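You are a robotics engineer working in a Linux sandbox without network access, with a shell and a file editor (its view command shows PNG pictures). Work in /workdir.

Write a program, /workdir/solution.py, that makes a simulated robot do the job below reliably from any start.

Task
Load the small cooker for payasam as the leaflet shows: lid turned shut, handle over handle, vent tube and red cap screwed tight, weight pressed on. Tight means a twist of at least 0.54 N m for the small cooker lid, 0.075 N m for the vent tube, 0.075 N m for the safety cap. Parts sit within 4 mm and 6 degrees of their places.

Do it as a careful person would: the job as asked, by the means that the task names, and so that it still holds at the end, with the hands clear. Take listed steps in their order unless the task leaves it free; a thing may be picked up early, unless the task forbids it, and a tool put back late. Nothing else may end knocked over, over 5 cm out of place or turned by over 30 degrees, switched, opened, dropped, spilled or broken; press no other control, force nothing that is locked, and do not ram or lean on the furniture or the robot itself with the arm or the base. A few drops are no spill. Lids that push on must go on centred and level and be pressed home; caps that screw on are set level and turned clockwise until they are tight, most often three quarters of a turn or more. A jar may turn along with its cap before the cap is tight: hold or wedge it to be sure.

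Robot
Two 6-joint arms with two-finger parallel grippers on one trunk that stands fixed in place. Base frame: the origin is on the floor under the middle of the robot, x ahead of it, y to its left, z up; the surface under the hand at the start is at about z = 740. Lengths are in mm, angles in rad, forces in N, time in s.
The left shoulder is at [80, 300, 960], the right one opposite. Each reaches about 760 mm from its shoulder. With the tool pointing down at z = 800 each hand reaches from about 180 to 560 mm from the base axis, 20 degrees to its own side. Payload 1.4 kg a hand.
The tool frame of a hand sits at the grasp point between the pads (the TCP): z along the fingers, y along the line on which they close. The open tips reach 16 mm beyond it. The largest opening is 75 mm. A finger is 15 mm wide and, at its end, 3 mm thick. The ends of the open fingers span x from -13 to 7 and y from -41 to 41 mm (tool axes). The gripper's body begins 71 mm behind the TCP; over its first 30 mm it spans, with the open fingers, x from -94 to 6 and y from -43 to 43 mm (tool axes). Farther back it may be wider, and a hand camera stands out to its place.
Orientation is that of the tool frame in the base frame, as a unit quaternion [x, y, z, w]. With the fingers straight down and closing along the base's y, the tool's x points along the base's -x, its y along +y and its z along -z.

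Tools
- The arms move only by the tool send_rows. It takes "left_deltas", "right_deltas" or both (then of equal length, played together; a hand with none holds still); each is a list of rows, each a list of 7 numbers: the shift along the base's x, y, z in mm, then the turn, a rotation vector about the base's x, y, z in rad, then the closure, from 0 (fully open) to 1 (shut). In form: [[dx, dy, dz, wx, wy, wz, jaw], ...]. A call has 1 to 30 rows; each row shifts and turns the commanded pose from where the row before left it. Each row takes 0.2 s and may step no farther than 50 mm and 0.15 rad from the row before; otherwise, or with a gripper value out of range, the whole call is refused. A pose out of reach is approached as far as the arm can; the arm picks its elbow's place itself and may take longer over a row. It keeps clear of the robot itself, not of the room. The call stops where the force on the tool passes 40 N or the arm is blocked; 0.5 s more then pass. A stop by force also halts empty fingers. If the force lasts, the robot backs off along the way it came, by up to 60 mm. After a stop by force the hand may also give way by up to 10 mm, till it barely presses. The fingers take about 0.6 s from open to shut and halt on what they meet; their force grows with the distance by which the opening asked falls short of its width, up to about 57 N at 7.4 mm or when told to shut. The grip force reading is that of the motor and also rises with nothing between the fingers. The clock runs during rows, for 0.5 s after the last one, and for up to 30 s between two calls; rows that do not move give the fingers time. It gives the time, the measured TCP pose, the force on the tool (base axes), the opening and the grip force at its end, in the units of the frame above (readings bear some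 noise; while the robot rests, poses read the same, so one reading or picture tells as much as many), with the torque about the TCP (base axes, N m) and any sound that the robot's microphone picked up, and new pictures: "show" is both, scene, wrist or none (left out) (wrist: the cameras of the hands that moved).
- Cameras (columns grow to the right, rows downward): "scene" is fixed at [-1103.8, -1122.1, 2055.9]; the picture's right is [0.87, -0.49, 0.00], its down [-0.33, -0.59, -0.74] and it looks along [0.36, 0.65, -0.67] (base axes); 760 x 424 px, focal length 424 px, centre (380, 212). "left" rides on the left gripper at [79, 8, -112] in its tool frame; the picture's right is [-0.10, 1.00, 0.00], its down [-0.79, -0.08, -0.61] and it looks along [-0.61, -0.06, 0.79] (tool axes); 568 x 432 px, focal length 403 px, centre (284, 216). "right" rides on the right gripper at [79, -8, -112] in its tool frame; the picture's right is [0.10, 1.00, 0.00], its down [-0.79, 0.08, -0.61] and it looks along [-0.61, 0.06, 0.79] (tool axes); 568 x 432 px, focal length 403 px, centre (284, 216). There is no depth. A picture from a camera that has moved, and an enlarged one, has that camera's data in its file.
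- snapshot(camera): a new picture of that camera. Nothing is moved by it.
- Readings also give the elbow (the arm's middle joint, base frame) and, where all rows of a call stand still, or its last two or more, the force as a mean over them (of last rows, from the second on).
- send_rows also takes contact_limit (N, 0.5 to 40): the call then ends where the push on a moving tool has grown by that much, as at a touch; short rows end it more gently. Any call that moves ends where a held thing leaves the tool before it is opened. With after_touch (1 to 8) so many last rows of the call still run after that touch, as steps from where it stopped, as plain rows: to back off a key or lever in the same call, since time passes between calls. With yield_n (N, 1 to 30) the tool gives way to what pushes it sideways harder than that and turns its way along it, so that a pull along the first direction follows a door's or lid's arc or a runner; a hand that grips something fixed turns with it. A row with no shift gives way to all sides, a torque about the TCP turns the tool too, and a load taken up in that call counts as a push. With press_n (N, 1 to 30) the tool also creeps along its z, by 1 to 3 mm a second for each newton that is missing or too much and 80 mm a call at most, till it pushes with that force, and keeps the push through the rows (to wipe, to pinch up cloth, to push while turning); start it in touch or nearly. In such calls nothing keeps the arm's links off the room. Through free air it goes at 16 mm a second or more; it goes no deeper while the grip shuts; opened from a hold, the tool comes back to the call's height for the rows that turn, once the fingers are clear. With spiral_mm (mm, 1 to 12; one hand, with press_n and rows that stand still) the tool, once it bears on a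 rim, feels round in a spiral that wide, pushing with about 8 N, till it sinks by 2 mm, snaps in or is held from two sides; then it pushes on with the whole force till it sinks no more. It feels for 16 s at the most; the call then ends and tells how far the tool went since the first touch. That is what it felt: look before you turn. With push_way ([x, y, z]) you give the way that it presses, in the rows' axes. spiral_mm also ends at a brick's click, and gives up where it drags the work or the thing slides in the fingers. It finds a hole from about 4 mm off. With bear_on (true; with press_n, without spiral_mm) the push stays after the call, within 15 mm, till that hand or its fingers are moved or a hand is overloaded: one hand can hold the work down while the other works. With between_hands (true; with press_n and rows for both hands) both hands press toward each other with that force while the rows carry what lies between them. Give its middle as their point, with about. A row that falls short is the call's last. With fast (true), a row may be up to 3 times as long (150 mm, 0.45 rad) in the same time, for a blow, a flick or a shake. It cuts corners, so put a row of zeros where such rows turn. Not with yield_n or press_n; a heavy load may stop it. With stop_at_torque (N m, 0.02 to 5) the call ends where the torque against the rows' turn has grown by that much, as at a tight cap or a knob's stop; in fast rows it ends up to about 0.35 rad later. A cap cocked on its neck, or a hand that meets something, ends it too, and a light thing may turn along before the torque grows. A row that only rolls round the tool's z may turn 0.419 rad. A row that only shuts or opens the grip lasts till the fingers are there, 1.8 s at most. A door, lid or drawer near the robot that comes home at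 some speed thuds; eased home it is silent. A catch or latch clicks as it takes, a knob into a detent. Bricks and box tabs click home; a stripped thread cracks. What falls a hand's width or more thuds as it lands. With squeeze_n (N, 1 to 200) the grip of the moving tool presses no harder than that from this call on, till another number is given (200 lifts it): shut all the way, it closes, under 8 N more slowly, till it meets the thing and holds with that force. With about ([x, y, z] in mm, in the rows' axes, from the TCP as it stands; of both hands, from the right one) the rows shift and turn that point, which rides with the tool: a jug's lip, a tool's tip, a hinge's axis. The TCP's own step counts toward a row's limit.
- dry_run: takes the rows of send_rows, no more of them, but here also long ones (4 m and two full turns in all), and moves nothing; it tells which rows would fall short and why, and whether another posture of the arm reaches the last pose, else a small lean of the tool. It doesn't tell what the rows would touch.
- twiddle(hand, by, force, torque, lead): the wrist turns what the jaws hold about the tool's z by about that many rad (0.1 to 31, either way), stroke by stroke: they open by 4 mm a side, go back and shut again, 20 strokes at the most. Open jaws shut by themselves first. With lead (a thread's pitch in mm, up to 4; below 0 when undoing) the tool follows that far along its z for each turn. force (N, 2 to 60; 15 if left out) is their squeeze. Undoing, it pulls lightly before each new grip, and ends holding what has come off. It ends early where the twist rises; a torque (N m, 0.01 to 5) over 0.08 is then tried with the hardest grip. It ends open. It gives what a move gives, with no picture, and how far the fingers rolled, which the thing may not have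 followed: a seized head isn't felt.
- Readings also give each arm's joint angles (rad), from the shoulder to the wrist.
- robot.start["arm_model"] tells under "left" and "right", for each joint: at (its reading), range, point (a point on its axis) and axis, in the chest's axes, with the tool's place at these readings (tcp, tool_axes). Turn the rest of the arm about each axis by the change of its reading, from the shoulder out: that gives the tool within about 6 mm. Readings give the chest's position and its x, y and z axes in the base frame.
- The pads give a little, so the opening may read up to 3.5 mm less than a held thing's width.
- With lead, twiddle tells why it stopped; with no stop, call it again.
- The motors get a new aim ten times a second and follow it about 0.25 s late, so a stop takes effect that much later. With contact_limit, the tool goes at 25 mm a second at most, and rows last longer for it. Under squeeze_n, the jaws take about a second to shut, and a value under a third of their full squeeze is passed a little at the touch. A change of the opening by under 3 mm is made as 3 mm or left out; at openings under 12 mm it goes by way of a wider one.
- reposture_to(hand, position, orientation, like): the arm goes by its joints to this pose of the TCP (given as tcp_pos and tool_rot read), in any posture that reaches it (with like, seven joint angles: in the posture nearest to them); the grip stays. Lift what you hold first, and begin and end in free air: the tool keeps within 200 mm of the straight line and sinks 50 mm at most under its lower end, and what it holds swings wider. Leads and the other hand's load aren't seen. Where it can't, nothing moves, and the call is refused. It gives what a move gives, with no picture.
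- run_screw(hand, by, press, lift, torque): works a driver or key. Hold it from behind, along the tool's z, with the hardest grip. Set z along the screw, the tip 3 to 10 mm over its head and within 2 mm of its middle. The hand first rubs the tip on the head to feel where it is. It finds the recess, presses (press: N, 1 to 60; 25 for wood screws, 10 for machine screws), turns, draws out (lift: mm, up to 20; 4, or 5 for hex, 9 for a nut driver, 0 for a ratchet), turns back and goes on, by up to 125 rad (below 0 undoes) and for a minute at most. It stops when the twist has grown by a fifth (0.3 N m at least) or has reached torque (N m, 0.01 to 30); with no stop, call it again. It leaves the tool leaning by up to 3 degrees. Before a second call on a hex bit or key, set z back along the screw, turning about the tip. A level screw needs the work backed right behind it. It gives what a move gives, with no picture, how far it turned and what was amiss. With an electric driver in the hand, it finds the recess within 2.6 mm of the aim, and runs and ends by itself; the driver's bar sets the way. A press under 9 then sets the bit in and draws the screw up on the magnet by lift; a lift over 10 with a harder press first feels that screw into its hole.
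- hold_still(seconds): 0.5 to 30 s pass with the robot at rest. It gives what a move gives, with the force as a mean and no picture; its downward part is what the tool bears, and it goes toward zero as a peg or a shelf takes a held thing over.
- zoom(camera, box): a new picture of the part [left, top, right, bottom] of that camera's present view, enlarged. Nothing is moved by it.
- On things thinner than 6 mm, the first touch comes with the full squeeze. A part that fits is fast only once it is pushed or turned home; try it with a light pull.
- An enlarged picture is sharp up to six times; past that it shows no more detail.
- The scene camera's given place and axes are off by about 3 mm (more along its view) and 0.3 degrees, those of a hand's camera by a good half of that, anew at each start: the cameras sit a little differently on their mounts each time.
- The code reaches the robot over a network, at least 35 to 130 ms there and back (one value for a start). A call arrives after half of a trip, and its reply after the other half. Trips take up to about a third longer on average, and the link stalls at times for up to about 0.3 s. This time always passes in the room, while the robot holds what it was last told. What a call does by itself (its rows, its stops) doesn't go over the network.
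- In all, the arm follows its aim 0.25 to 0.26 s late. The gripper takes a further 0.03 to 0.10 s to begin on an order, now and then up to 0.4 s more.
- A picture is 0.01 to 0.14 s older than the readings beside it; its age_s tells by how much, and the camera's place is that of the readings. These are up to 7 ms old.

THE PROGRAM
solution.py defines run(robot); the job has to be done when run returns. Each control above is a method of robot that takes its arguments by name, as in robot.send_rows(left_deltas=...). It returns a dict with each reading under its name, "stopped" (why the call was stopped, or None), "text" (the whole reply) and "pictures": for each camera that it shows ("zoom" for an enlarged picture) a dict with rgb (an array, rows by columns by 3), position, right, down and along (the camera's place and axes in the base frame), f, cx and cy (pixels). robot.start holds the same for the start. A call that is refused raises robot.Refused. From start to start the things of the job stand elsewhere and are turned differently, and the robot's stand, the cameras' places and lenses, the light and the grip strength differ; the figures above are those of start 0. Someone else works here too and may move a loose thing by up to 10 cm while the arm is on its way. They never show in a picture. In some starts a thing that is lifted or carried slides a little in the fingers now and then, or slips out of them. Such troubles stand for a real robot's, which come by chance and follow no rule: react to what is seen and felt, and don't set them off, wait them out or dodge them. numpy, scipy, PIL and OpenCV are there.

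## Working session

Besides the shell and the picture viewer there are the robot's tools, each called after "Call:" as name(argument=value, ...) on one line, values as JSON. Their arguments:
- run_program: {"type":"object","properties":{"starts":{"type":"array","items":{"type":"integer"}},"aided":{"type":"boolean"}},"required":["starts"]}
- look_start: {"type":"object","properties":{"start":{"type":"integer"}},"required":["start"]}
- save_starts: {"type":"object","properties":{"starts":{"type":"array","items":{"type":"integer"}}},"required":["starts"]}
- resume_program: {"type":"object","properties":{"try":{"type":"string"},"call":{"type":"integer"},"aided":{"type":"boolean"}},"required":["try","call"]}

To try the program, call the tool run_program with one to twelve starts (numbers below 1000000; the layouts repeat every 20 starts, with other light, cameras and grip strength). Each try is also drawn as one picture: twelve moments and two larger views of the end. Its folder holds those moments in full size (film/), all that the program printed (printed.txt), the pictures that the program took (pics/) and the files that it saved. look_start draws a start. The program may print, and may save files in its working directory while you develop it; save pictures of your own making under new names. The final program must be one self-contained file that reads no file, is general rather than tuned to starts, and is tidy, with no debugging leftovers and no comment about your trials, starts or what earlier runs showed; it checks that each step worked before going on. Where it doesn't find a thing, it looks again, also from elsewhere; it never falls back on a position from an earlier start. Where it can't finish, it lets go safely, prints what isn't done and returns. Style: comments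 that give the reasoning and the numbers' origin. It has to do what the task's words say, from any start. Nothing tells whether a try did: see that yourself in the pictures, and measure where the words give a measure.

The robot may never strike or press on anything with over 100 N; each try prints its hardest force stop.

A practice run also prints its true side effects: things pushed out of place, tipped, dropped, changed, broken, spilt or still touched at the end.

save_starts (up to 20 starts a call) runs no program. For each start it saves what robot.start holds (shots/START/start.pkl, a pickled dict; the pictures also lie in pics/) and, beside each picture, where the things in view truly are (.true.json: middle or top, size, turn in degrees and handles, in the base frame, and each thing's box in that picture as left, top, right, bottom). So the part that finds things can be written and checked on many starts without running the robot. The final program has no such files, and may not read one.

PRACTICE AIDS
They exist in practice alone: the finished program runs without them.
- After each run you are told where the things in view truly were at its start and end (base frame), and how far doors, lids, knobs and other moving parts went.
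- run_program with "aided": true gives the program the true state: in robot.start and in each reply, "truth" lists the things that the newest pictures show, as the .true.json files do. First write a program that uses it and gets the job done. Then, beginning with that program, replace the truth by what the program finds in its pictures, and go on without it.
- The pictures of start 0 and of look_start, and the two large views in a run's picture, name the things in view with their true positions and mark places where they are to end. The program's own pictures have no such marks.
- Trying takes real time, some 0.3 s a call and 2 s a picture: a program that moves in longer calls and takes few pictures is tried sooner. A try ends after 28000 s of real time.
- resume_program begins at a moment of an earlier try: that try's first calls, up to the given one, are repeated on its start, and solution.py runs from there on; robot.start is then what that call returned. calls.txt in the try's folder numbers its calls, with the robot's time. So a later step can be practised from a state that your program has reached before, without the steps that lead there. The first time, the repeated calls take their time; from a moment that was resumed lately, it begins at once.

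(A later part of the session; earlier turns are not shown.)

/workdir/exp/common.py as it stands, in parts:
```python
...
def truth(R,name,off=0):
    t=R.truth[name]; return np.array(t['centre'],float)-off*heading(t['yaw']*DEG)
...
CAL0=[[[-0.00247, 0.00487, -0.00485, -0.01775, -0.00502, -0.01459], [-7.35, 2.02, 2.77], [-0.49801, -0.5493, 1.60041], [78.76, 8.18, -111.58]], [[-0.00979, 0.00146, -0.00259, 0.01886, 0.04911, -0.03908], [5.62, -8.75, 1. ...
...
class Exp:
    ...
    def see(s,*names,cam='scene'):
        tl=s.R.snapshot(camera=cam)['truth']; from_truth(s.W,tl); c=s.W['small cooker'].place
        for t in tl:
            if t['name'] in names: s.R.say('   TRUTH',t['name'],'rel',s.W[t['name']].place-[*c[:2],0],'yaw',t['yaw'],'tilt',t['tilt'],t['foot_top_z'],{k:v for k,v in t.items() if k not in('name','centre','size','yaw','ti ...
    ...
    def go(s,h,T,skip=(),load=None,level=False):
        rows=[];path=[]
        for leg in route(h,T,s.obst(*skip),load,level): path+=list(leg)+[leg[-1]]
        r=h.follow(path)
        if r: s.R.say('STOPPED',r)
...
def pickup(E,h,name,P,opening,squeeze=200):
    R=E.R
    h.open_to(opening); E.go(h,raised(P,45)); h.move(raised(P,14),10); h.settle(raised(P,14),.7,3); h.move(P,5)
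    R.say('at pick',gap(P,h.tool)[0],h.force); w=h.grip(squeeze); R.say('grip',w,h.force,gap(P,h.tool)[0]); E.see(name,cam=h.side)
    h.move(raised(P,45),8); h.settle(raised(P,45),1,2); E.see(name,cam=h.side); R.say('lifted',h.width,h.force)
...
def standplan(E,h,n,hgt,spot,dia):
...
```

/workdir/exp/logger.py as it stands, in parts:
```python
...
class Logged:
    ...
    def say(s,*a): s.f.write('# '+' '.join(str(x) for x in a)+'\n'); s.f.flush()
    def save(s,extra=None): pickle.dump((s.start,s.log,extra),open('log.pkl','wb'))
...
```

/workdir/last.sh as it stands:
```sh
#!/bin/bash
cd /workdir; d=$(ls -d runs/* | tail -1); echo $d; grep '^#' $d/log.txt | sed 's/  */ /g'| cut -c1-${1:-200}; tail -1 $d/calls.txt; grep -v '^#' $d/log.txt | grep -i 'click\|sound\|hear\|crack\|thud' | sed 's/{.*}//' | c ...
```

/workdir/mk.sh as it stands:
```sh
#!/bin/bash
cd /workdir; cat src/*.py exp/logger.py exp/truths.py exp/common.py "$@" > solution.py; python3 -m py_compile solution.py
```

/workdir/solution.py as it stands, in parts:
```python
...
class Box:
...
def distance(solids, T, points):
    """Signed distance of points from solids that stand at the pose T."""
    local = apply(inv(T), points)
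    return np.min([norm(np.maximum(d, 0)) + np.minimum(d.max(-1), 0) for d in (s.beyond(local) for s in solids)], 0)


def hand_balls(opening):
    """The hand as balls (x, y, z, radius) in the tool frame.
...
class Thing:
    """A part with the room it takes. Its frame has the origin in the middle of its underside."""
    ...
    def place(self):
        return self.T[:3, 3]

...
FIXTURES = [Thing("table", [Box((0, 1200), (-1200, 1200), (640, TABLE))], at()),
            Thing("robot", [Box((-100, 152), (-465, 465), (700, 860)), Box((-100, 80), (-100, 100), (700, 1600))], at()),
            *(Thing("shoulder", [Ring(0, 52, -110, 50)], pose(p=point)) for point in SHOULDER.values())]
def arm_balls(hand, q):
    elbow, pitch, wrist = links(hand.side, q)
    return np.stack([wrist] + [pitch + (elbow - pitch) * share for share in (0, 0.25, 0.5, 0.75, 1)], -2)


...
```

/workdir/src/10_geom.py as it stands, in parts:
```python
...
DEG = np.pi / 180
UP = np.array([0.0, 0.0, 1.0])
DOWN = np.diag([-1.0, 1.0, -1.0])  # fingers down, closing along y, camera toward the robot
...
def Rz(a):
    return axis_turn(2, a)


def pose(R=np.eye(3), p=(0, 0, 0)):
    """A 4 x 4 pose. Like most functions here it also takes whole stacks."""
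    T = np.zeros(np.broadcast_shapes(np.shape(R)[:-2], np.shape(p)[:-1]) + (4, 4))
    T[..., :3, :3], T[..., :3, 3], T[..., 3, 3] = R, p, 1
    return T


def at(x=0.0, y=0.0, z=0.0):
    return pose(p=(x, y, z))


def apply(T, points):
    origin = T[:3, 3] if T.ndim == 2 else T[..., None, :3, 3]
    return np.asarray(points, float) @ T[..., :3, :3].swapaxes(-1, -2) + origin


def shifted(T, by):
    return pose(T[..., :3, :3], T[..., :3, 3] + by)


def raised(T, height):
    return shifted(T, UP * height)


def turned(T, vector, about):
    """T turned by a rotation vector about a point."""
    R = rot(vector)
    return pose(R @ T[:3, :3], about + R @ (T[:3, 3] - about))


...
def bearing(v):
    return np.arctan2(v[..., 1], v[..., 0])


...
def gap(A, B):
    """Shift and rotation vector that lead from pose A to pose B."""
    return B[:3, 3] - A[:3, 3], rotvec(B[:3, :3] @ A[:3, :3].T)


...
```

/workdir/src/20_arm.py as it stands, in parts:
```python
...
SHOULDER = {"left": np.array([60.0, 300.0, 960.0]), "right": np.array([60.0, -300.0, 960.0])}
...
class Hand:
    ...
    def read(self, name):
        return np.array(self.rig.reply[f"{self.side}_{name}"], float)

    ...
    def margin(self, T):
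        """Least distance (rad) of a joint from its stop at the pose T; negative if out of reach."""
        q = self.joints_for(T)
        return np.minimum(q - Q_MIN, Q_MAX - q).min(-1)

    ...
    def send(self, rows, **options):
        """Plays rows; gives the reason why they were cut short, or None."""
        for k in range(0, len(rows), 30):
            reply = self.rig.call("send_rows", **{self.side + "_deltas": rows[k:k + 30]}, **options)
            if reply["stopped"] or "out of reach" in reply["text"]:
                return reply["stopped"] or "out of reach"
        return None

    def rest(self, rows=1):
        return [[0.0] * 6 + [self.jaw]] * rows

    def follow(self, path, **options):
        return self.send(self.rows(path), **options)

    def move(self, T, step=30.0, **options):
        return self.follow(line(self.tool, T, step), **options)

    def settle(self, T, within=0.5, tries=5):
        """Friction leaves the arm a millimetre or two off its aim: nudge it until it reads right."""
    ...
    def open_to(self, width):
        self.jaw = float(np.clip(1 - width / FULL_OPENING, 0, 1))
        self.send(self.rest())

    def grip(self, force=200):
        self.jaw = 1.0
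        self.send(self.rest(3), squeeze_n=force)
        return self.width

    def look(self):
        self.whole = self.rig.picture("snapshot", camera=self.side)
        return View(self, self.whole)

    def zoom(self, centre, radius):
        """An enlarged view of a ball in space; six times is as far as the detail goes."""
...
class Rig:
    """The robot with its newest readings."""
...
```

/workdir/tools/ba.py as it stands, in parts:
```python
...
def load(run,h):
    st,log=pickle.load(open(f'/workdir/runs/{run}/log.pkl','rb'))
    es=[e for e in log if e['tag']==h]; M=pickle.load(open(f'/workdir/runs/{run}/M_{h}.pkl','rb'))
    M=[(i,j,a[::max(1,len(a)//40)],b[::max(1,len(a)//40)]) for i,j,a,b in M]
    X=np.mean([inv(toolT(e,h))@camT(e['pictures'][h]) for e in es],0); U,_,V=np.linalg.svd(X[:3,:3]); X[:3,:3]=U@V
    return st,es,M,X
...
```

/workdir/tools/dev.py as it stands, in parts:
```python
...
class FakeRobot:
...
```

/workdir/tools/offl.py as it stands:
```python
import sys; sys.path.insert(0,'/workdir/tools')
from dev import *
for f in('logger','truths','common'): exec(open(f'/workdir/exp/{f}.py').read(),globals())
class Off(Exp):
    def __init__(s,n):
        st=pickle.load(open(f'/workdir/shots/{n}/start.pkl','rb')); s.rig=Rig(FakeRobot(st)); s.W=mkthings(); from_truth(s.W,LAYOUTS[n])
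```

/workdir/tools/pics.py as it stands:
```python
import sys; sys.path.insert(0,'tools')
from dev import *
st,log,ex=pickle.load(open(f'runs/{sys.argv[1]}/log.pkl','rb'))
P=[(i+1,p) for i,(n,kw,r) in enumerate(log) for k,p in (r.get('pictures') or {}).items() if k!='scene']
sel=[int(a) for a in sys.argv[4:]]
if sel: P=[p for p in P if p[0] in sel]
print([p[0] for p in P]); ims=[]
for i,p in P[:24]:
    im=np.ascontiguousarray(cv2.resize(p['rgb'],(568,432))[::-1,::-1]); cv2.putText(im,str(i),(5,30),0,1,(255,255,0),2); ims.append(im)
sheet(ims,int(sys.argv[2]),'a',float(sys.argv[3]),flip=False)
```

```bash
cd /workdir && python3 tools/pics.py 022_start0 4 0.6 | cut -c1-300; grep -v '^#' runs/022_start0/log.txt | sed -n '8,30p' | cut -c1-220
```

```text
[7, 16, 19, 20, 22, 23, 28, 31, 40, 44, 45, 48, 49, 53, 56, 65, 68, 69, 72, 73, 77, 80, 89, 93, 94, 96, 97, 102, 105, 114, 118, 119, 121, 122, 127, 130, 139, 143, 144, 146, 147, 152, 155, 164, 168, 169, 171, 172, 175, 178, 187, 191, 192, 194, 195, 200, 203, 212, 216, 217, 219, 220, 225, 228, 237, 24
8 t338.0 send_rows right {'right_deltas': 1} p[398.3, -380.1, 930.8] F[-0.8, 0.5, -0.8] M[0.01, -0.05, 0.0] w33.6 g0.0  
9 t341.8 send_rows right {'right_deltas': 16} p[556.9, -345.1, 808.0] F[-3.0, 0.7, -0.3] M[0.0, -0.01, 0.0] w33.6 g0.0  
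10 t343.2 send_rows right {'right_deltas': 4} p[555.7, -343.8, 775.2] F[0.2, -0.2, 0.5] M[-0.01, 0.01, -0.01] w33.6 g0.0  
11 t343.9 send_rows right {'right_deltas': 1} p[556.8, -344.4, 774.3] F[1.4, -0.2, 0.1] M[-0.01, 0.03, -0.01] w33.6 g0.0  
12 t344.7 send_rows right {'right_deltas': 1} p[555.4, -344.0, 773.5] F[-0.7, 0.2, -0.3] M[-0.02, 0.03, 0.03] w33.6 g0.1  
13 t345.5 send_rows right {'right_deltas': 1} p[556.6, -344.7, 774.7] F[2.9, 0.3, -1.0] M[-0.01, 0.05, -0.02] w33.6 g0.1  
14 t346.7 send_rows right {'right_deltas': 3} p[556.8, -344.0, 764.0] F[-2.9, -0.4, 0.2] M[-0.04, 0.0, 0.03] w33.6 g0.0  
15 t348.6 send_rows right {'right_deltas': 3, 'squeeze_n': 25} p[558.0, -343.6, 763.8] F[0.9, -0.5, 0.3] M[-0.03, -0.04, 0.0] w18.9 g21.5  
16 snapshot {'camera': 'right'}
17 t350.5 send_rows right {'right_deltas': 6} p[555.9, -343.7, 802.9] F[-1.0, -0.2, -1.4] M[0.0, -0.04, 0.05] w18.9 g22.1  
18 t351.3 send_rows right {'right_deltas': 1} p[556.6, -344.0, 806.7] F[1.8, -0.4, -0.9] M[-0.02, -0.02, -0.01] w18.9 g21.9  
19 snapshot {'camera': 'right'}
20 snapshot {'camera': 'right'}
21 t353.4 send_rows right {'right_deltas': 7} p[417.6, -387.4, 795.7] F[1.5, -1.4, -1.4] M[0.01, 0.02, 0.03] w18.9 g22.4  
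22 snapshot {'camera': 'right'}
23 snapshot {'camera': 'right'}
24 t354.8 send_rows right {'right_deltas': 3} p[418.7, -387.2, 775.4] F[0.8, -0.3, 0.6] M[0.03, 0.04, -0.01] w18.9 g22.3  
25 t355.5 send_rows right {'right_deltas': 1} p[418.0, -387.9, 772.0] F[-2.4, 1.5, 0.0] M[0.01, -0.01, 0.0] w18.9 g22.3  
26 t356.3 send_rows right {'right_deltas': 1} p[419.8, -387.3, 772.8] F[-0.8, 0.6, 0.1] M[0.01, -0.02, -0.01] w18.9 g22.5  
27 t358.1 send_rows right {'right_deltas': 6, 'contact_limit': 3} p[418.3, -387.7, 765.6] F[-0.1, 0.2, 1.6] M[-0.01, 0.0, -0.03] w18.9 g21.8 stopped in row 6 (right hand): the force on the tool changed by as much as was 
28 snapshot {'camera': 'right'}
29 t359.2 send_rows right {'right_deltas': 1} p[418.4, -387.6, 765.7] F[-0.4, -0.6, -0.6] M[0.0, -0.01, 0.01] w31.9 g0.1  
30 t360.9 send_rows right {'right_deltas': 6} p[417.7, -388.0, 813.2] F[-0.2, 0.8, -0.6] M[0.02, 0.01, 0.0] w31.9 g0.1  
```

View /workdir/pics/a.png

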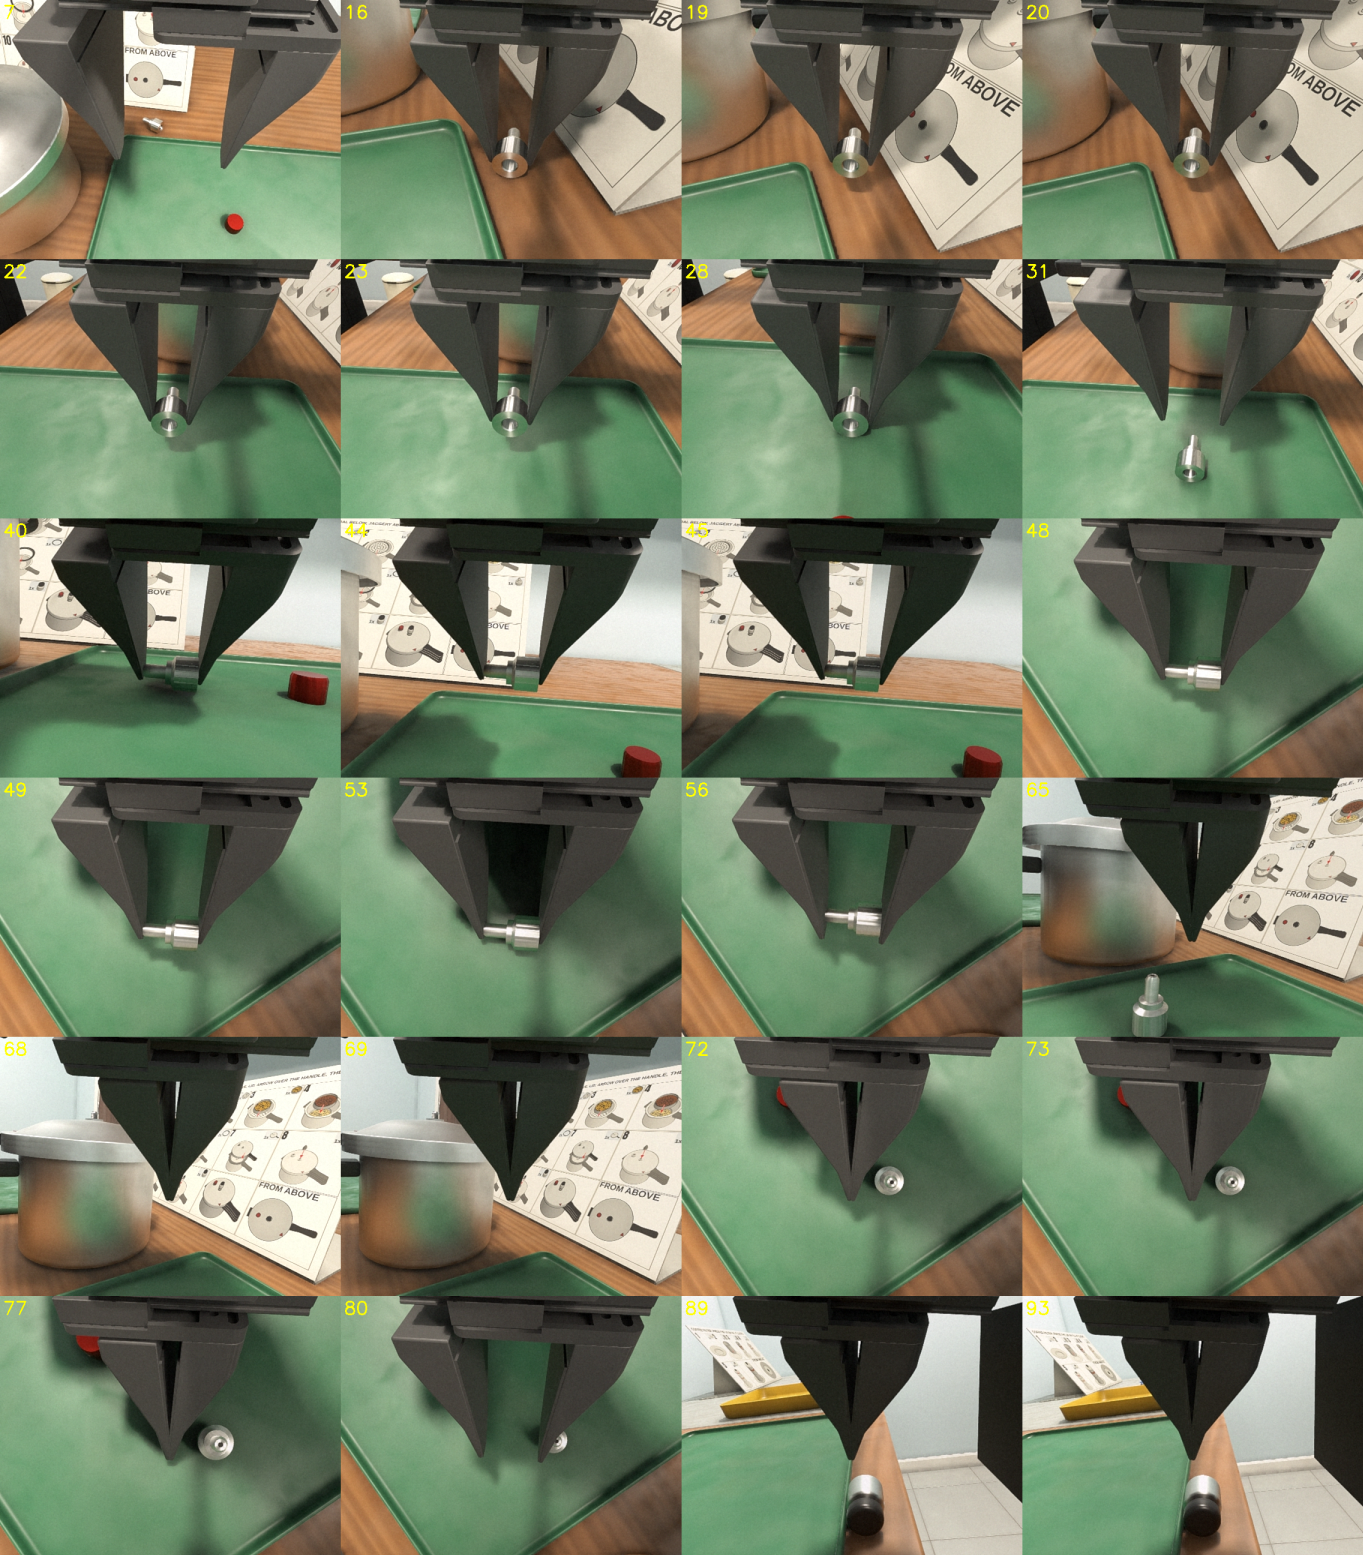

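```bash
cd /workdir && cat > exp/e13.py <<'E'
def rolls(h,c):
    "yaws (about base z) at which vertical tool at c is OK"
    a=bearing(c-SHOULDER[h.side])+np.arange(-130,131,5)*DEG
    return a[h.margin(pose(Rz(a)@DOWN,c))>0.08]
def screw(E,h,n,stud,dia,forces,zc=13,err=(0,0,0)):
    R=E.R;W=E.W;t=W[n]
    a=rolls(h,t.place+UP*19); a=a[len(a)//2]
    P=pose(Rz(a)@DOWN,t.place+UP*(16.4+3))
    pickup(E,h,n,P,dia+14,15); h.look()
    c=stud+UP*(19.4); a=rolls(h,c); R.say('rolls',a[0]/DEG,a[-1]/DEG); hi=a[-1]-0.2
    Q=pose(Rz(hi)@DOWN,c)
    E.go(h,raised(Q,30),(n,),None,True); h.move(raised(Q,8),8); h.settle(raised(Q,8),.5,4); h.look(); E.see(n,cam=h.side)
    d=(stud-t.place)*[1,1,0]; R.say('corr',d); Q=shifted(Q,d+err); h.settle(raised(Q,8),.5,4); E.see(n,cam=h.side)
    s=h.move(raised(Q,-12),2,contact_limit=4); R.say('down',bool(s),gap(Q,h.tool)[0],h.force); E.see(n,cam=h.side); h.look(); R.say('CALL',len(R.log))
    Q=raised(Q,gap(Q,h.tool)[0][2]-.5)
    for f in forces:
        h.grip(f)
        for k in range(3):
            h.follow([turned(Q,[0,0,-x*DEG],Q[:3,3]) for x in range(k*50+10,k*50+51,10)]); 
            R.say(' turn',f,k,gap(Q,h.tool)[0],h.force,h.read('ft_torque'),h.width); E.see(n,cam=h.side)
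        h.open_to(dia+10); h.follow([turned(Q,[0,0,-x*DEG],Q[:3,3]) for x in range(140,-1,-10)]); h.settle(Q,.6,2); E.see(n,'small cooker lid',cam=h.side); h.look()
    h.move(raised(Q,50),10); R.say('CALL',len(R.log))
def run(robot):
    E=Exp(robot,CAL0); h=E.rig.right; W=E.W; pot=W['small cooker']; R=E.R; lid=W['small cooker lid']
    for n in('dal pan','jaggery pan','cooker grid','pan cover','rubber gasket'): W[n].T=None
    h.open_to(60); E.see('small cooker lid','small cooker')
    E.go(h,pose(DOWN,[400,-380,900])); E.see('vent tube','safety cap',cam='right')
    screw(E,h,'vent tube',apply(lid.T,[0,0,50]),20,[8,8,8,8,8,15,30,57])
    R.save()
E
./mk.sh exp/e13.py
```

```text
(no output)
```

Call:
resume_program(try="022_start0", call=400, aided=true)

```text
start 0: the program ran to its end; ended at 623 s after 141 calls; force stops 0; side effects: none; picture: runs/023_start0/film.png
truly, at the start (base frame, mm): small cooker middle [395.0, -180.0, 801.0], turned 180.0 degrees; cooker grid middle [454.0, 11.0, 753.0], turned 84.0 degrees; dal pan middle [310.0, -365.0, 762.0], turned 90.0 degrees; jaggery pan middle [460.0, -365.0, 762.0], turned 90.0 degrees; pan cover middle [295.0, 29.0, 757.0], turned 84.0 degrees; rubber gasket middle [439.0, -609.0, 749.0], turned -110.0 degrees; small cooker lid middle [397.0, 215.0, 769.0], turned -96.0 degrees; vent tube middle [561.0, -339.0, 750.0], turned 65.0 degrees; safety cap middle [418.0, -455.0, 751.0], turned -110.0 degrees; whistle weight middle [222.0, -461.0, 752.0], turned 89.0 degrees; green tray middle [390.0, 159.0, 746.0], turned -96.0 degrees; green tray middle [385.0, -505.0, 746.0], turned -90.0 degrees; cooker leaflet middle [702.0, -187.0, 873.0], turned -93.0 degrees
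truly, at the end (base frame, mm): small cooker middle [440.0, -141.0, 801.0], turned 87.0 degrees; small cooker lid middle [440.0, -136.0, 877.0], turned 87.0 degrees; vent tube middle [437.0, -184.0, 909.0], turned -69.0 degrees; whistle weight middle [222.0, -461.0, 752.0], turned 89.0 degrees; cooker leaflet middle [702.0, -187.0, 873.0], turned -93.0 degrees; green tray middle [390.0, 159.0, 746.0], turned -96.0 degrees; green tray middle [385.0, -505.0, 746.0], turned -90.0 degrees
```

```bash
cd /workdir && ./last.sh 120 | sed 's/TRUTH //; s/{}//' | head -100
```

```text
runs/023_start0
# small cooker rel [ 0. 0. 740.] yaw 179.0 tilt 0 [740.0, 862.0] 
# small cooker lid rel [ 1. 0.9 852. ] yaw 179.0 tilt 0 [852.0, 902.0] 
# vent tube rel [ -42.99 -175.27 744. ] yaw -105.0 tilt 0 [744.0, 776.0] 
# safety cap rel [ -17.99 -271.27 743.5 ] yaw -110.0 tilt 0 [744.0, 759.0] 
# at pick [-1.29 0.64 0.74] [-0.8 -0.2 1.7]
# grip 19.3 [ 0.3 -0.3 0.4] [-1.69 0.54 0.72]
# vent tube rel [ -41.99 -173.27 744. ] yaw -106.0 tilt 0 [744.0, 776.0] 
# vent tube rel [ -39.99 -173.27 788. ] yaw -106.0 tilt 0 [788.0, 820.0] 
# lifted 19.3 [ 2.4 -0.7 -0.9]
# rolls -97.7357315239061 132.2642684760939
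# vent tube rel [ -1.99 6.73 909. ] yaw 25.0 tilt 1 [909.0, 941.0] 
# corr [ 2.99 -5.84 -0. ]
# vent tube rel [ 0.01 1.73 907. ] yaw 25.0 tilt 1 [907.0, 939.0] 
# down True [ 0.25 -1.35 -3.1 ] [ 0. -0.2 -0.2]
# vent tube rel [ 1.01 0.73 897. ] yaw 23.0 tilt 0 [897.0, 929.0] 
# CALL 36
# turn 8 0 [-2.65 -1.62 0.4 ] [1.3 0.8 4.1] [0.01 0.05 0.03] 19.5
# vent tube rel [ 1.01 0.73 897. ] yaw -27.0 tilt 0 [897.0, 929.0] 
# turn 8 1 [-4.5 0.01 0.33] [-2.3 -1. -0.7] [0. 0.03 0.02] 19.5
# vent tube rel [ 1.01 0.73 896. ] yaw -78.0 tilt 0 [896.0, 928.0] 
# turn 8 2 [-3.11 2.35 0.2 ] [1.1 2.2 2.7] [-0.02 0.06 0.03] 19.5
# vent tube rel [ 1.01 0.73 896. ] yaw -127.0 tilt 0 [896.0, 928.0] 
# small cooker lid rel [ 1. 0.9 852. ] yaw 179.0 tilt 0 [852.0, 902.0] 
# vent tube rel [ 1.01 0.73 896. ] yaw -127.0 tilt 0 [896.0, 928.0] 
# turn 8 0 [-1.84 -1.03 1.32] [-3.6 -1.4 -0.6] [-0.01 -0.03 0.08] 19.5
# vent tube rel [ 1.01 0.73 896. ] yaw -177.0 tilt 0 [896.0, 928.0] 
# turn 8 1 [-3.22 0.28 1. ] [-2.1 -0.5 -0.2] [-0.01 0.04 0.07] 19.5
# vent tube rel [ 1.01 0.73 896. ] yaw 133.0 tilt 0 [896.0, 928.0] 
# turn 8 2 [-2.61 2.24 0.27] [-5.4 -1.1 -0.1] [ 0.05 -0.02 0. ] 19.5
# vent tube rel [ 1.01 0.73 896. ] yaw 83.0 tilt 0 [896.0, 928.0] 
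# small cooker lid rel [ 1. 0.9 852. ] yaw 179.0 tilt 0 [852.0, 902.0] 
# vent tube rel [ 1.01 0.73 896. ] yaw 83.0 tilt 0 [896.0, 928.0] 
# turn 8 0 [-2.16 -1.25 -0.23] [-3.4 -2.6 0.3] [-0.04 -0.04 0.05] 19.5
# vent tube rel [ 1.01 0.73 896. ] yaw 34.0 tilt 0 [896.0, 928.0] 
# turn 8 1 [-3.82 0.39 0.2 ] [-5.4 -1.1 0.7] [0.02 0.04 0.06] 19.3
# vent tube rel [ 1.01 0.73 895. ] yaw -16.0 tilt 0 [895.0, 927.0] 
# turn 8 2 [-2.69 2.25 0.3 ] [0.9 1.4 0.4] [0.07 0.04 0.02] 19.5
# vent tube rel [ 1.01 0.73 895. ] yaw -65.0 tilt 0 [895.0, 927.0] 
# small cooker lid rel [ 1. 0.9 852. ] yaw 179.0 tilt 0 [852.0, 902.0] 
# vent tube rel [ 1.01 0.73 895. ] yaw -65.0 tilt 0 [895.0, 927.0] 
# turn 8 0 [-2.04 -1.32 1.02] [-3.9 -0.4 0.6] [-0.03 -0.03 0.04] 19.5
# vent tube rel [ 1.01 0.73 895. ] yaw -115.0 tilt 0 [895.0, 927.0] 
# turn 8 1 [-3.21 0.19 0.31] [-2.7 -0.9 0.5] [-0.01 -0.01 0.05] 19.5
# vent tube rel [ 1.01 0.73 895. ] yaw -164.0 tilt 0 [895.0, 927.0] 
# turn 8 2 [-2.6 2.24 -0.2 ] [0.8 0.4 4. ] [0.04 0. 0.01] 19.5
# vent tube rel [ 1.01 0.73 895. ] yaw 146.0 tilt 0 [895.0, 927.0] 
# small cooker lid rel [ 1. 0.9 852. ] yaw 179.0 tilt 0 [852.0, 902.0] 
# vent tube rel [ 1.01 0.73 895. ] yaw 146.0 tilt 0 [895.0, 927.0] 
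# turn 8 0 [-1.95 -1.45 0.79] [2.2 1.5 2.4] [-0.01 0.07 0.04] 19.5
# vent tube rel [ 1.01 0.73 895. ] yaw 98.0 tilt 0 [895.0, 927.0] 
# turn 8 1 [-3.83 0.38 0.78] [-4.7 -1.6 0.2] [0.04 0.04 0.04] 19.5
# vent tube rel [ 1.01 0.73 894. ] yaw 47.0 tilt 0 [894.0, 926.0] 
# turn 8 2 [-3.03 2.34 -0.24] [-4.4 0.8 0.4] [ 0.04 -0.04 0.03] 19.5
# vent tube rel [ 1.01 0.73 894. ] yaw -2.0 tilt 0 [894.0, 926.0] 
# small cooker lid rel [ 1. 0.9 852. ] yaw 179.0 tilt 0 [852.0, 902.0] 
# vent tube rel [ 1.01 0.73 894. ] yaw -2.0 tilt 0 [894.0, 926.0] 
# turn 15 0 [-1.96 -1.27 0.32] [-4.4 -0.7 -1.3] [-0.06 -0.06 0.07] 19.3
# vent tube rel [ 1.01 0.73 894. ] yaw -51.0 tilt 0 [894.0, 926.0] 
# turn 15 1 [-3.31 0.29 0.71] [-0.4 -0.4 0.4] [0. 0.04 0. ] 19.3
# vent tube rel [ 1.01 0.73 894. ] yaw -102.0 tilt 0 [894.0, 926.0] 
# turn 15 2 [-2.82 2.34 0.5 ] [1.7 2.5 3.1] [0. 0.09 0.02] 19.3
# vent tube rel [ 1.01 0.73 894. ] yaw -152.0 tilt 0 [894.0, 926.0] 
# small cooker lid rel [ 1. 0.9 852. ] yaw 179.0 tilt 0 [852.0, 902.0] 
# vent tube rel [ 1.01 0.73 894. ] yaw -151.0 tilt 0 [894.0, 926.0] 
# turn 30 0 [-2.06 -0.47 0.44] [-3. -2.1 0.3] [0.05 0.05 0. ] 18.9
# vent tube rel [ 1.01 0.73 894. ] yaw 159.0 tilt 0 [894.0, 926.0] 
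# turn 30 1 [-3.32 0.19 0.6 ] [0.2 0.3 0.1] [0.02 0.06 0.04] 18.9
# vent tube rel [ 1.01 0.73 893. ] yaw 108.0 tilt 0 [893.0, 925.0] 
# turn 30 2 [-2.39 2.05 0.33] [-5.7 0.4 -0.6] [ 0.08 -0.05 0.1 ] 18.9
# vent tube rel [ 1.01 0.73 893. ] yaw 58.0 tilt 0 [893.0, 925.0] 
# small cooker lid rel [ 1. 0.9 852. ] yaw 179.0 tilt 0 [852.0, 902.0] 
# vent tube rel [ 0.01 0.73 893. ] yaw 59.0 tilt 0 [893.0, 925.0] 
# turn 57 0 [-1.07 -0.22 0.35] [-3.6 -1.3 0.3] [0.02 0.11 0.24] 18.7
# vent tube rel [ 1.01 0.73 893. ] yaw 23.0 tilt 0 [893.0, 925.0] 
# turn 57 1 [-0.32 -0.92 0.05] [-3. -0.4 -0.1] [0.05 0.07 0.24] 18.7
# vent tube rel [ 0.45 -0.3 893. ] yaw -25.0 tilt 0 [893.0, 925.0] 
# turn 57 2 [-1.61 1.14 0.09] [-2.4 1. 0.5] [0.01 0.02 0.27] 18.7
# vent tube rel [ -0.8 -1.06 893. ] yaw -69.0 tilt 0 [893.0, 925.0] 
# small cooker lid rel [ -0.31 -0.99 852. ] yaw 87.0 tilt 0 [852.0, 902.0] 
# vent tube rel [ -0.8 -1.06 893. ] yaw -69.0 tilt 0 [893.0, 925.0] 
# CALL 141
541 622.9 s send_rows
```

```bash
cd /workdir && grep -v '^#' runs/022_start0/log.txt | sed -n '81,88p' | cut -c1-600; grep -rn "dry_run" exp/*.py | cut -c1-200 | head; grep -h "dry_run" runs/*/log.txt | head -5 | cut -c1-700
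```

```text
81 t431.2 send_rows right {'right_deltas': 1} p[410.4, -377.5, 802.6] F[-0.5, -0.1, -1.1] M[-0.01, 0.03, 0.01] w39.1 g0.0  
82 t435.4 send_rows right {'right_deltas': 19} p[216.7, -453.6, 809.2] F[1.3, -0.5, -1.0] M[0.01, -0.05, 0.05] w39.1 g0.0  right hand out of reach, approached as far as the arm can: row 18 (row 18: the arm would meet the robot's body; short by 4.0 mm and 0.017 rad)
83 t436.1 send_rows right {'right_deltas': 4} p[217.1, -453.6, 810.0] F[1.1, 0.1, -1.6] M[0.04, -0.02, 0.0] w39.1 g0.2  right hand out of reach, approached as far as the arm can: row 1 (row 1: the arm would meet the robot's body; short by 8.0 mm and 0.0 rad)
84 t436.9 send_rows right {'right_deltas': 1} p[217.1, -453.6, 810.0] F[0.7, -0.4, 0.1] M[0.0, 0.01, 0.0] w39.1 g0.0  right hand out of reach, approached as far as the arm can: row 1 (row 1: the arm would meet the robot's body; short by 33.0 mm and 0.035 rad)
85 t437.7 send_rows right {'right_deltas': 1} p[217.0, -453.6, 809.9] F[1.3, -1.1, 0.2] M[-0.01, -0.05, -0.04] w39.1 g0.0  right hand out of reach, approached as far as the arm can: row 1 (row 1: the arm would meet the robot's body; short by 32.0 mm and 0.035 rad)
86 t438.5 send_rows right {'right_deltas': 1} p[217.0, -453.6, 809.9] F[0.0, 0.2, -0.5] M[0.02, 0.01, 0.01] w39.1 g0.0  right hand out of reach, approached as far as the arm can: row 1 (row 1: the arm would meet the robot's body; short by 32.0 mm and 0.035 rad)
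87 t439.3 send_rows right {'right_deltas': 10} p[217.0, -453.5, 809.9] F[0.4, -0.8, -1.2] M[0.01, 0.03, 0.03] w39.1 g0.2  right hand out of reach, approached as far as the arm can: row 1 (row 1: the arm would meet the robot's body; short by 5.0 mm and 0.0 rad)
88 t442.0 send_rows right {'right_deltas': 3, 'squeeze_n': 25} p[216.1, -454.3, 809.7] F[0.7, 0.6, 0.2] M[0.03, -0.01, 0.02] w0.0 g11.0  
exp/e5.py:9:            t=robot.dry_run(right_deltas=rows)['text']; out.append((y,az,tau,z,t))
```

```bash
cd /workdir && cat > /tmp/a.py <<'E'
import sys; sys.path.insert(0,'/workdir/tools')
from offl import *
st,log,ex=pickle.load(open('runs/022_start0/log.pkl','rb'))
r=log[84][2]
rig=Rig(FakeRobot(r)); h=rig.right
T=h.read_pose; print(T, h.joints, r['right_elbow'])
B=hand_balls(39); P=apply(T,B[:,:3])
for f in FIXTURES:
    d=distance(f.solids,f.T,P)-B[:,3]; print(f.name,d.min(),B[d.argmin()],P[d.argmin()], distance(f.solids,f.T,arm_balls(h,h.joints))-45)
print(arm_balls(h,h.joints))
E
python3 /tmp/a.py; ls runs | tr '\n' ' '; cat exp/e5.py
```

```text
[[   0.09    0.99    0.12  217.  ]
 [   0.8    -0.     -0.6  -453.6 ]
 [  -0.59    0.15   -0.79  809.9 ]
 [   0.      0.      0.      1.  ]] [-0.59 -0.27  2.88  0.03 -0.44 -0.92] [19.0, -272.0, 1214.9]
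table 50.49339239162066 [  5.  -22.5  16.4   0. ] [ 197.21 -459.25  790.49] [182.94 247.81 293.24 338.67 384.11 429.54]
robot 11.296890656152256 [ -5.94 -45.5  -71.     0.  ] [ 162.94 -415.88  862.82] [ 70.4  128.19 173.24 176.26 151.48 126.96]
shoulder 554.3316564255024 [  82.    0. -120.   28.] [ 210.33 -316.26  856.99] [605.51 581.38 555.88 535.99 522.27 515.14]
shoulder 71.20954110421476 [  82.    0. -120.   28.] [ 210.33 -316.26  856.99] [ 63.36  31.45  29.23  68.67 114.11 159.54]
[[ 192.83 -389.84  967.94]
 [ 163.52 -370.01 1032.81]
 [ 127.27 -345.5  1078.24]
 [  91.03 -320.99 1123.67]
 [  54.79 -296.48 1169.11]
 [  18.55 -271.96 1214.54]]
002_start1 003_start0 004_start0 005_start0 005_start9 006_start0 007_start0 008_start0 009_start0 010_start0 011_start0 012_start0 013_start0 014_start0 015_start0 016_start0 017_start0 018_start0 019_start0 020_start0 021_start0 022_start0 023_start0 def run(robot):
    import re
    R=Logged(robot); rig=Rig(R); h=rig.right; out=[]
    for y in (-100,-300,-480,-620):
      for az,tau in ((0,0),(0,-25),(-90,0),(-45,25),(45,0)):
        for z in (760,820,880,940,1020):
            T=pose(Rz(az*DEG)@Ry(-tau*DEG)@DOWN,[350,y,z])
            rows=[[*np.concatenate(gap(h.read_pose,T)).tolist(),0]]+[[-10,0,0,0,0,0,0]]*29
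            t=robot.dry_run(right_deltas=rows)['text']; out.append((y,az,tau,z,t))
    pickle.dump(out,open('probe.pkl','wb'))
    # does the arm creep after a call?
    for p in ([330,-330,900],[330,-330,897],[333,-330,897],[333,-327,897],[400,-300,880]):
        T=pose(Ry(-.3)@DOWN,p); h.move(T); a=h.tool; rig.call('hold_still',seconds=1.0); b=h.tool; rig.call('hold_still',seconds=3.0); R.say(gap(T,a)[0],gap(T,b)[0],gap(T,h.tool)[0])
```

```bash
cd /workdir && python3 - <<'E'
s=open('exp/e13.py').read()
i=s.index('def run(robot)')
open('exp/e14.py','w').write(s[:i].replace("R.say(' turn',f,k,gap(Q,h.tool)[0],h.force,h.read('ft_torque'),h.width); E.see(n,cam=h.side)","R.snapshot(camera=h.side); R.say(' turn',f,k,h.force,h.read('ft_torque')[2],R.truth[n]['yaw'],R.truth[n]['foot_top_z'],R.truth['small cooker lid']['yaw'])").replace("E.see(n,'small cooker lid',cam=h.side); h.look()","h.look()")+'''
def run(robot):
    E=Exp(robot,CAL0); h=E.rig.right; W=E.W; pot=W['small cooker']; R=E.R; lid=W['small cooker lid']
    for n in('dal pan','jaggery pan','cooker grid','pan cover','rubber gasket'): W[n].T=None
    FIXTURES[1]=Thing("robot", [Box((-100, 170), (-480, 480), (700, 875)), Box((-100, 80), (-100, 100), (700, 1600))], at())
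    h.open_to(60); E.see('small cooker lid','small cooker')
    t=W['whistle weight']; best=standplan(E,h,'whistle weight',14,np.array([380,-560,744.]),25); R.say(best[0],best[4:]); m,G,P,Q,w=best[:5]; n=t.name
    pickup(E,h,n,P,w+14,25); h.look()
    E.go(h,raised(Q,30),(n,),apply(inv(G),t.corners)); h.look(); E.see(n,cam=h.side)
    h.move(raised(Q,8),8); h.settle(raised(Q,8),1,2); s=h.move(raised(Q,-4),2,contact_limit=3); R.say('down',bool(s),gap(Q,h.tool)[0],h.force); E.see(n,cam=h.side)
    h.open_to(w+12); h.move(raised(h.tool,50),10); E.see(n,cam=h.side);R.say('CALL',len(R.log))
    screw(E,h,'safety cap',apply(lid.T,[-55,0,50]),20,[8,8,8,8,8,8,8,8,8,12,15,20,30])
    R.save()
''')
E
./mk.sh exp/e14.py
```

```text
(no output)
```

Call:
resume_program(try="023_start0", call=541, aided=true)

```text
start 0: the program ran to its end; ended at 935 s after 208 calls; force stops 0; side effects: none; picture: runs/024_start0/film.png
truly, at the start (base frame, mm): small cooker middle [395.0, -180.0, 801.0], turned 180.0 degrees; cooker grid middle [454.0, 11.0, 753.0], turned 84.0 degrees; dal pan middle [310.0, -365.0, 762.0], turned 90.0 degrees; jaggery pan middle [460.0, -365.0, 762.0], turned 90.0 degrees; pan cover middle [295.0, 29.0, 757.0], turned 84.0 degrees; rubber gasket middle [439.0, -609.0, 749.0], turned -110.0 degrees; small cooker lid middle [397.0, 215.0, 769.0], turned -96.0 degrees; vent tube middle [561.0, -339.0, 750.0], turned 65.0 degrees; safety cap middle [418.0, -455.0, 751.0], turned -110.0 degrees; whistle weight middle [222.0, -461.0, 752.0], turned 89.0 degrees; green tray middle [390.0, 159.0, 746.0], turned -96.0 degrees; green tray middle [385.0, -505.0, 746.0], turned -90.0 degrees; cooker leaflet middle [702.0, -187.0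, 873.0], turned -93.0 degrees
truly, at the end (base frame, mm): small cooker middle [440.0, -141.0, 801.0], turned 87.0 degrees; small cooker lid middle [440.0, -136.0, 877.0], turned 87.0 degrees; vent tube middle [437.0, -184.0, 909.0], turned -69.0 degrees; whistle weight middle [370.0, -549.0, 757.0], turned 149.0 degrees; cooker leaflet middle [702.0, -187.0, 873.0], turned -93.0 degrees; green tray middle [385.0, -505.0, 746.0], turned -90.0 degrees; green tray middle [390.0, 159.0, 746.0], turned -96.0 degrees
```

```bash
cd /workdir && ./last.sh 120 | sed 's/TRUTH //; s/{}//' | head -100
```

```text
runs/024_start0
# small cooker rel [ 0. 0. 740.] yaw 87.0 tilt 0 [740.0, 862.0] 
# small cooker lid rel [ -0.31 -0.99 852. ] yaw 87.0 tilt 0 [852.0, 902.0] 
# 0.505095432679762 (np.float64(35.0), 'lie', None, 0)
# at pick [-0.34 -0.76 6.23] [ 4. -1.8 11.2]
# grip 34.6 [3.2 0.2 5.5] [-3.53 -0.03 5.85]
# whistle weight rel [-207.33 -272.97 752. ] yaw 177.0 tilt 92 [735.0, 770.0] 
# whistle weight rel [-203.34 -274.28 791. ] yaw 176.0 tilt 92 [774.0, 809.0] 
# lifted 34.6 [-0.3 0.2 -0.1]
# whistle weight rel [ -49.65 -378.81 781. ] yaw 150.0 tilt 91 [765.0, 797.0] 
# down True [ 0.72 -0.21 7.02] [-1.2 -0.4 1.1]
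# whistle weight rel [ -44.8 -380.07 756. ] yaw 149.0 tilt 91 [741.0, 772.0] 
# whistle weight rel [ -52.8 -375.07 757. ] yaw 149.0 tilt 90 [740.0, 773.0] 
# CALL 27
# at pick [0.19 0.37 2.24] [-0.7 0.5 0.5]
# grip 19.3 [ 0.6 -0.1 1.4] [0.3 0.37 1.84]
# safety cap rel [ -18.8 -270.06 744.5 ] yaw -109.0 tilt 0 [744.0, 759.0] 
# safety cap rel [ -20.8 -268.06 785.5 ] yaw -109.0 tilt 1 [786.0, 801.0] 
# lifted 19.3 [ 1.6 -0.5 0.2]
# rolls -110.7303122186056 124.26968778139437
# safety cap rel [ -4.8 -50.06 908.5 ] yaw 27.0 tilt 1 [908.0, 923.0] 
# corr [ 1.61 -5.86 -0. ]
# safety cap rel [ -4.8 -55.06 907.5 ] yaw 27.0 tilt 1 [907.0, 923.0] 
# down True [-0.8 -0.87 2.08] [-0.5 0.4 1.2]
# safety cap rel [ -4.8 -56.06 901.5 ] yaw 27.0 tilt 0 [902.0, 917.0] 
# CALL 55
# turn 8 0 [-0.6 0.2 0.3] 0.03 -22.0 [902.0, 917.0] 87.0
# turn 8 1 [-2.1 -0.4 0.2] 0.03 -72.0 [902.0, 917.0] 87.0
# turn 8 2 [0.7 0.3 2. ] -0.01 -118.0 [902.0, 917.0] 87.0
# turn 8 0 [-1.4 -0.9 -0.5] 0.01 124.0 [737.0, 763.0] 87.0
# turn 8 1 [-2.4 -0.8 -0.7] 0.02 124.0 [737.0, 763.0] 87.0
# turn 8 2 [1.3 0.6 0.5] 0.03 124.0 [737.0, 763.0] 87.0
# turn 8 0 [-1.3 -1.5 -1.2] 0.05 124.0 [737.0, 763.0] 87.0
# turn 8 1 [-1.1 -0.3 -0.8] 0.01 124.0 [737.0, 763.0] 87.0
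# turn 8 2 [ 2.8 -0.3 1.4] 0.01 124.0 [737.0, 763.0] 87.0
# turn 8 0 [ 1.6 -0.2 0.3] 0.02 124.0 [737.0, 763.0] 87.0
# turn 8 1 [-0.1 -0.1 -0.8] 0.0 124.0 [737.0, 763.0] 87.0
# turn 8 2 [-1.5 -0.3 -0.6] 0.03 124.0 [737.0, 763.0] 87.0
# turn 8 0 [-1.2 -0.1 -0.2] 0.02 124.0 [737.0, 763.0] 87.0
# turn 8 1 [-2.6 0.1 -0.3] -0.02 124.0 [737.0, 763.0] 87.0
# turn 8 2 [3. 0.1 0.8] -0.03 124.0 [737.0, 763.0] 87.0
# turn 8 0 [-2. 0. 0.] 0.01 124.0 [737.0, 763.0] 87.0
# turn 8 1 [-3.1 -1. 0.1] 0.0 124.0 [737.0, 763.0] 87.0
# turn 8 2 [2.2 0.2 0.2] 0.06 124.0 [737.0, 763.0] 87.0
# turn 8 0 [ 1.7 0.3 -0.1] 0.0 124.0 [737.0, 763.0] 87.0
# turn 8 1 [-2.1 -0.4 -1.3] 0.01 124.0 [737.0, 763.0] 87.0
# turn 8 2 [-1.2 -0.1 0. ] 0.06 124.0 [737.0, 763.0] 87.0
# turn 8 0 [-2.7 -0.9 -0.1] 0.01 124.0 [737.0, 763.0] 87.0
# turn 8 1 [1.1 0.2 0.4] 0.01 124.0 [737.0, 763.0] 87.0
# turn 8 2 [-3. 0.9 -0.3] 0.04 124.0 [737.0, 763.0] 87.0
# turn 8 0 [-2.3 0. -1.2] 0.03 124.0 [737.0, 763.0] 87.0
# turn 8 1 [-2.8 -1.1 -0.7] 0.01 124.0 [737.0, 763.0] 87.0
# turn 8 2 [-2.2 -0.9 -0.2] 0.0 124.0 [737.0, 763.0] 87.0
# turn 12 0 [-2.1 0.5 -0.4] 0.03 124.0 [737.0, 763.0] 87.0
# turn 12 1 [ 0.3 0.1 -0.5] 0.07 124.0 [737.0, 763.0] 87.0
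# turn 12 2 [1.8 0.3 0.7] 0.0 124.0 [737.0, 763.0] 87.0
# turn 15 0 [-1. -0.5 -0.1] 0.04 124.0 [737.0, 763.0] 87.0
# turn 15 1 [-3.5 -0.2 -0.6] 0.03 124.0 [737.0, 763.0] 87.0
# turn 15 2 [-0.8 -0.4 0.6] 0.01 124.0 [737.0, 763.0] 87.0
# turn 20 0 [-2.4 0.5 -0.5] 0.01 124.0 [737.0, 763.0] 87.0
# turn 20 1 [-3. 0.4 -1.2] 0.04 124.0 [737.0, 763.0] 87.0
# turn 20 2 [1.1 0.3 0. ] 0.02 124.0 [737.0, 763.0] 87.0
# turn 30 0 [-2.5 -1.2 -1.5] 0.02 124.0 [737.0, 763.0] 87.0
# turn 30 1 [-2.4 -0.2 -0.2] 0.04 124.0 [737.0, 763.0] 87.0
# turn 30 2 [ 2.3 0.5 -0.3] 0.05 124.0 [737.0, 763.0] 87.0
# CALL 208
749 934.5 s send_rows
63 t689.8 send_rows right  p[435.0, -239.6, 918.8] F[-1.3, -0.4, 0.7] M[0.05, 0.05, 0.03] w30.4 g0.0  heard: thud
```

```bash
cd /workdir && cat > exp/e15.py <<'E'
def rolls(h,c):
    a=bearing(c-SHOULDER[h.side])+np.arange(-130,131,5)*DEG
    return a[h.margin(pose(Rz(a)@DOWN,c))>0.08]
def run(robot):
    E=Exp(robot,CAL0); h=E.rig.right; W=E.W; pot=W['small cooker']; R=E.R; lid=W['small cooker lid']
    for n in('dal pan','jaggery pan','cooker grid','pan cover','rubber gasket'): W[n].T=None
    n='safety cap'; t=W[n]; E.see('small cooker lid',n); stud=apply(lid.T,[-55,0,50]); dia=20
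    a=rolls(h,t.place+UP*19); a=a[len(a)//2]
    P=pose(Rz(a)@DOWN,t.place+UP*(16.4+1))
    pickup(E,h,n,P,dia+14,25); h.look()
    c=stud+UP*(19.4); a=rolls(h,c); hi=a[-1]-0.2
    Q=pose(Rz(hi)@DOWN,c)
    E.go(h,raised(Q,30),(n,),None,True); h.move(raised(Q,8),8); h.settle(raised(Q,8),.5,4); h.look(); h.zoom(stud,25); E.see(n,cam=h.side)
    Q=shifted(Q,(stud-t.place)*[1,1,0]); R.say('stud',stud-[*pot.place[:2],0]); R.say('CALL',len(R.log))
    for err in ([3,0,0],[0,-2,0],[0,0,0],[-1.5,1.5,0],[0,4,0],[1,0,0]):
        S=shifted(Q,err); h.move(raised(S,6),4); h.settle(raised(S,5),.5,4); E.see(n,cam=h.side)
        s=h.move(raised(S,-12),2,contact_limit=3); R.say('down',bool(s),gap(Q,h.tool)[0],h.force); E.see(n,cam=h.side)
        t0=E.rig.reply['time']; s=h.send(h.rest(2),press_n=8,spiral_mm=5); R.say('spiral',E.rig.reply['time']-t0,s,gap(Q,h.tool)[0],h.force,h.width,[l for l in E.rig.reply['text'].split('\n') if 'spiral' in l or 'touch' in l or 'heard' in l]); E.see(n,cam=h.side)
        h.look()
        h.move(raised(h.tool,10),3); R.say('up',h.force,h.width); E.see(n,'small cooker lid',cam=h.side)
    R.save()
E
./mk.sh exp/e15.py
```

```text
(no output)
```

Call:
resume_program(try="024_start0", call=568, aided=true)

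```text
start 0: the program ran to its end; ended at 822 s after 98 calls; force stops 0; side effects: sc safety is still touched; picture: runs/025_start0/film.png
truly, at the start (base frame, mm): small cooker middle [395.0, -180.0, 801.0], turned 180.0 degrees; cooker grid middle [454.0, 11.0, 753.0], turned 84.0 degrees; dal pan middle [310.0, -365.0, 762.0], turned 90.0 degrees; jaggery pan middle [460.0, -365.0, 762.0], turned 90.0 degrees; pan cover middle [295.0, 29.0, 757.0], turned 84.0 degrees; rubber gasket middle [439.0, -609.0, 749.0], turned -110.0 degrees; small cooker lid middle [397.0, 215.0, 769.0], turned -96.0 degrees; vent tube middle [561.0, -339.0, 750.0], turned 65.0 degrees; safety cap middle [418.0, -455.0, 751.0], turned -110.0 degrees; whistle weight middle [222.0, -461.0, 752.0], turned 89.0 degrees; green tray middle [390.0, 159.0, 746.0], turned -96.0 degrees; green tray middle [385.0, -505.0, 746.0], turned -90.0 degrees; cooker leaflet middle [702.0, -187.0, 873.0], turned -93.0 degrees
truly, at the end (base frame, mm): small cooker middle [438.0, -141.0, 801.0], turned 85.0 degrees; small cooker lid middle [439.0, -136.0, 877.0], turned 85.0 degrees; safety cap middle [426.0, -242.0, 913.0], turned 36.0 degrees; whistle weight middle [370.0, -549.0, 757.0], turned 149.0 degrees; cooker leaflet middle [702.0, -187.0, 873.0], turned -93.0 degrees; green tray middle [385.0, -505.0, 746.0], turned -90.0 degrees; green tray middle [390.0, 159.0, 746.0], turned -96.0 degrees
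```

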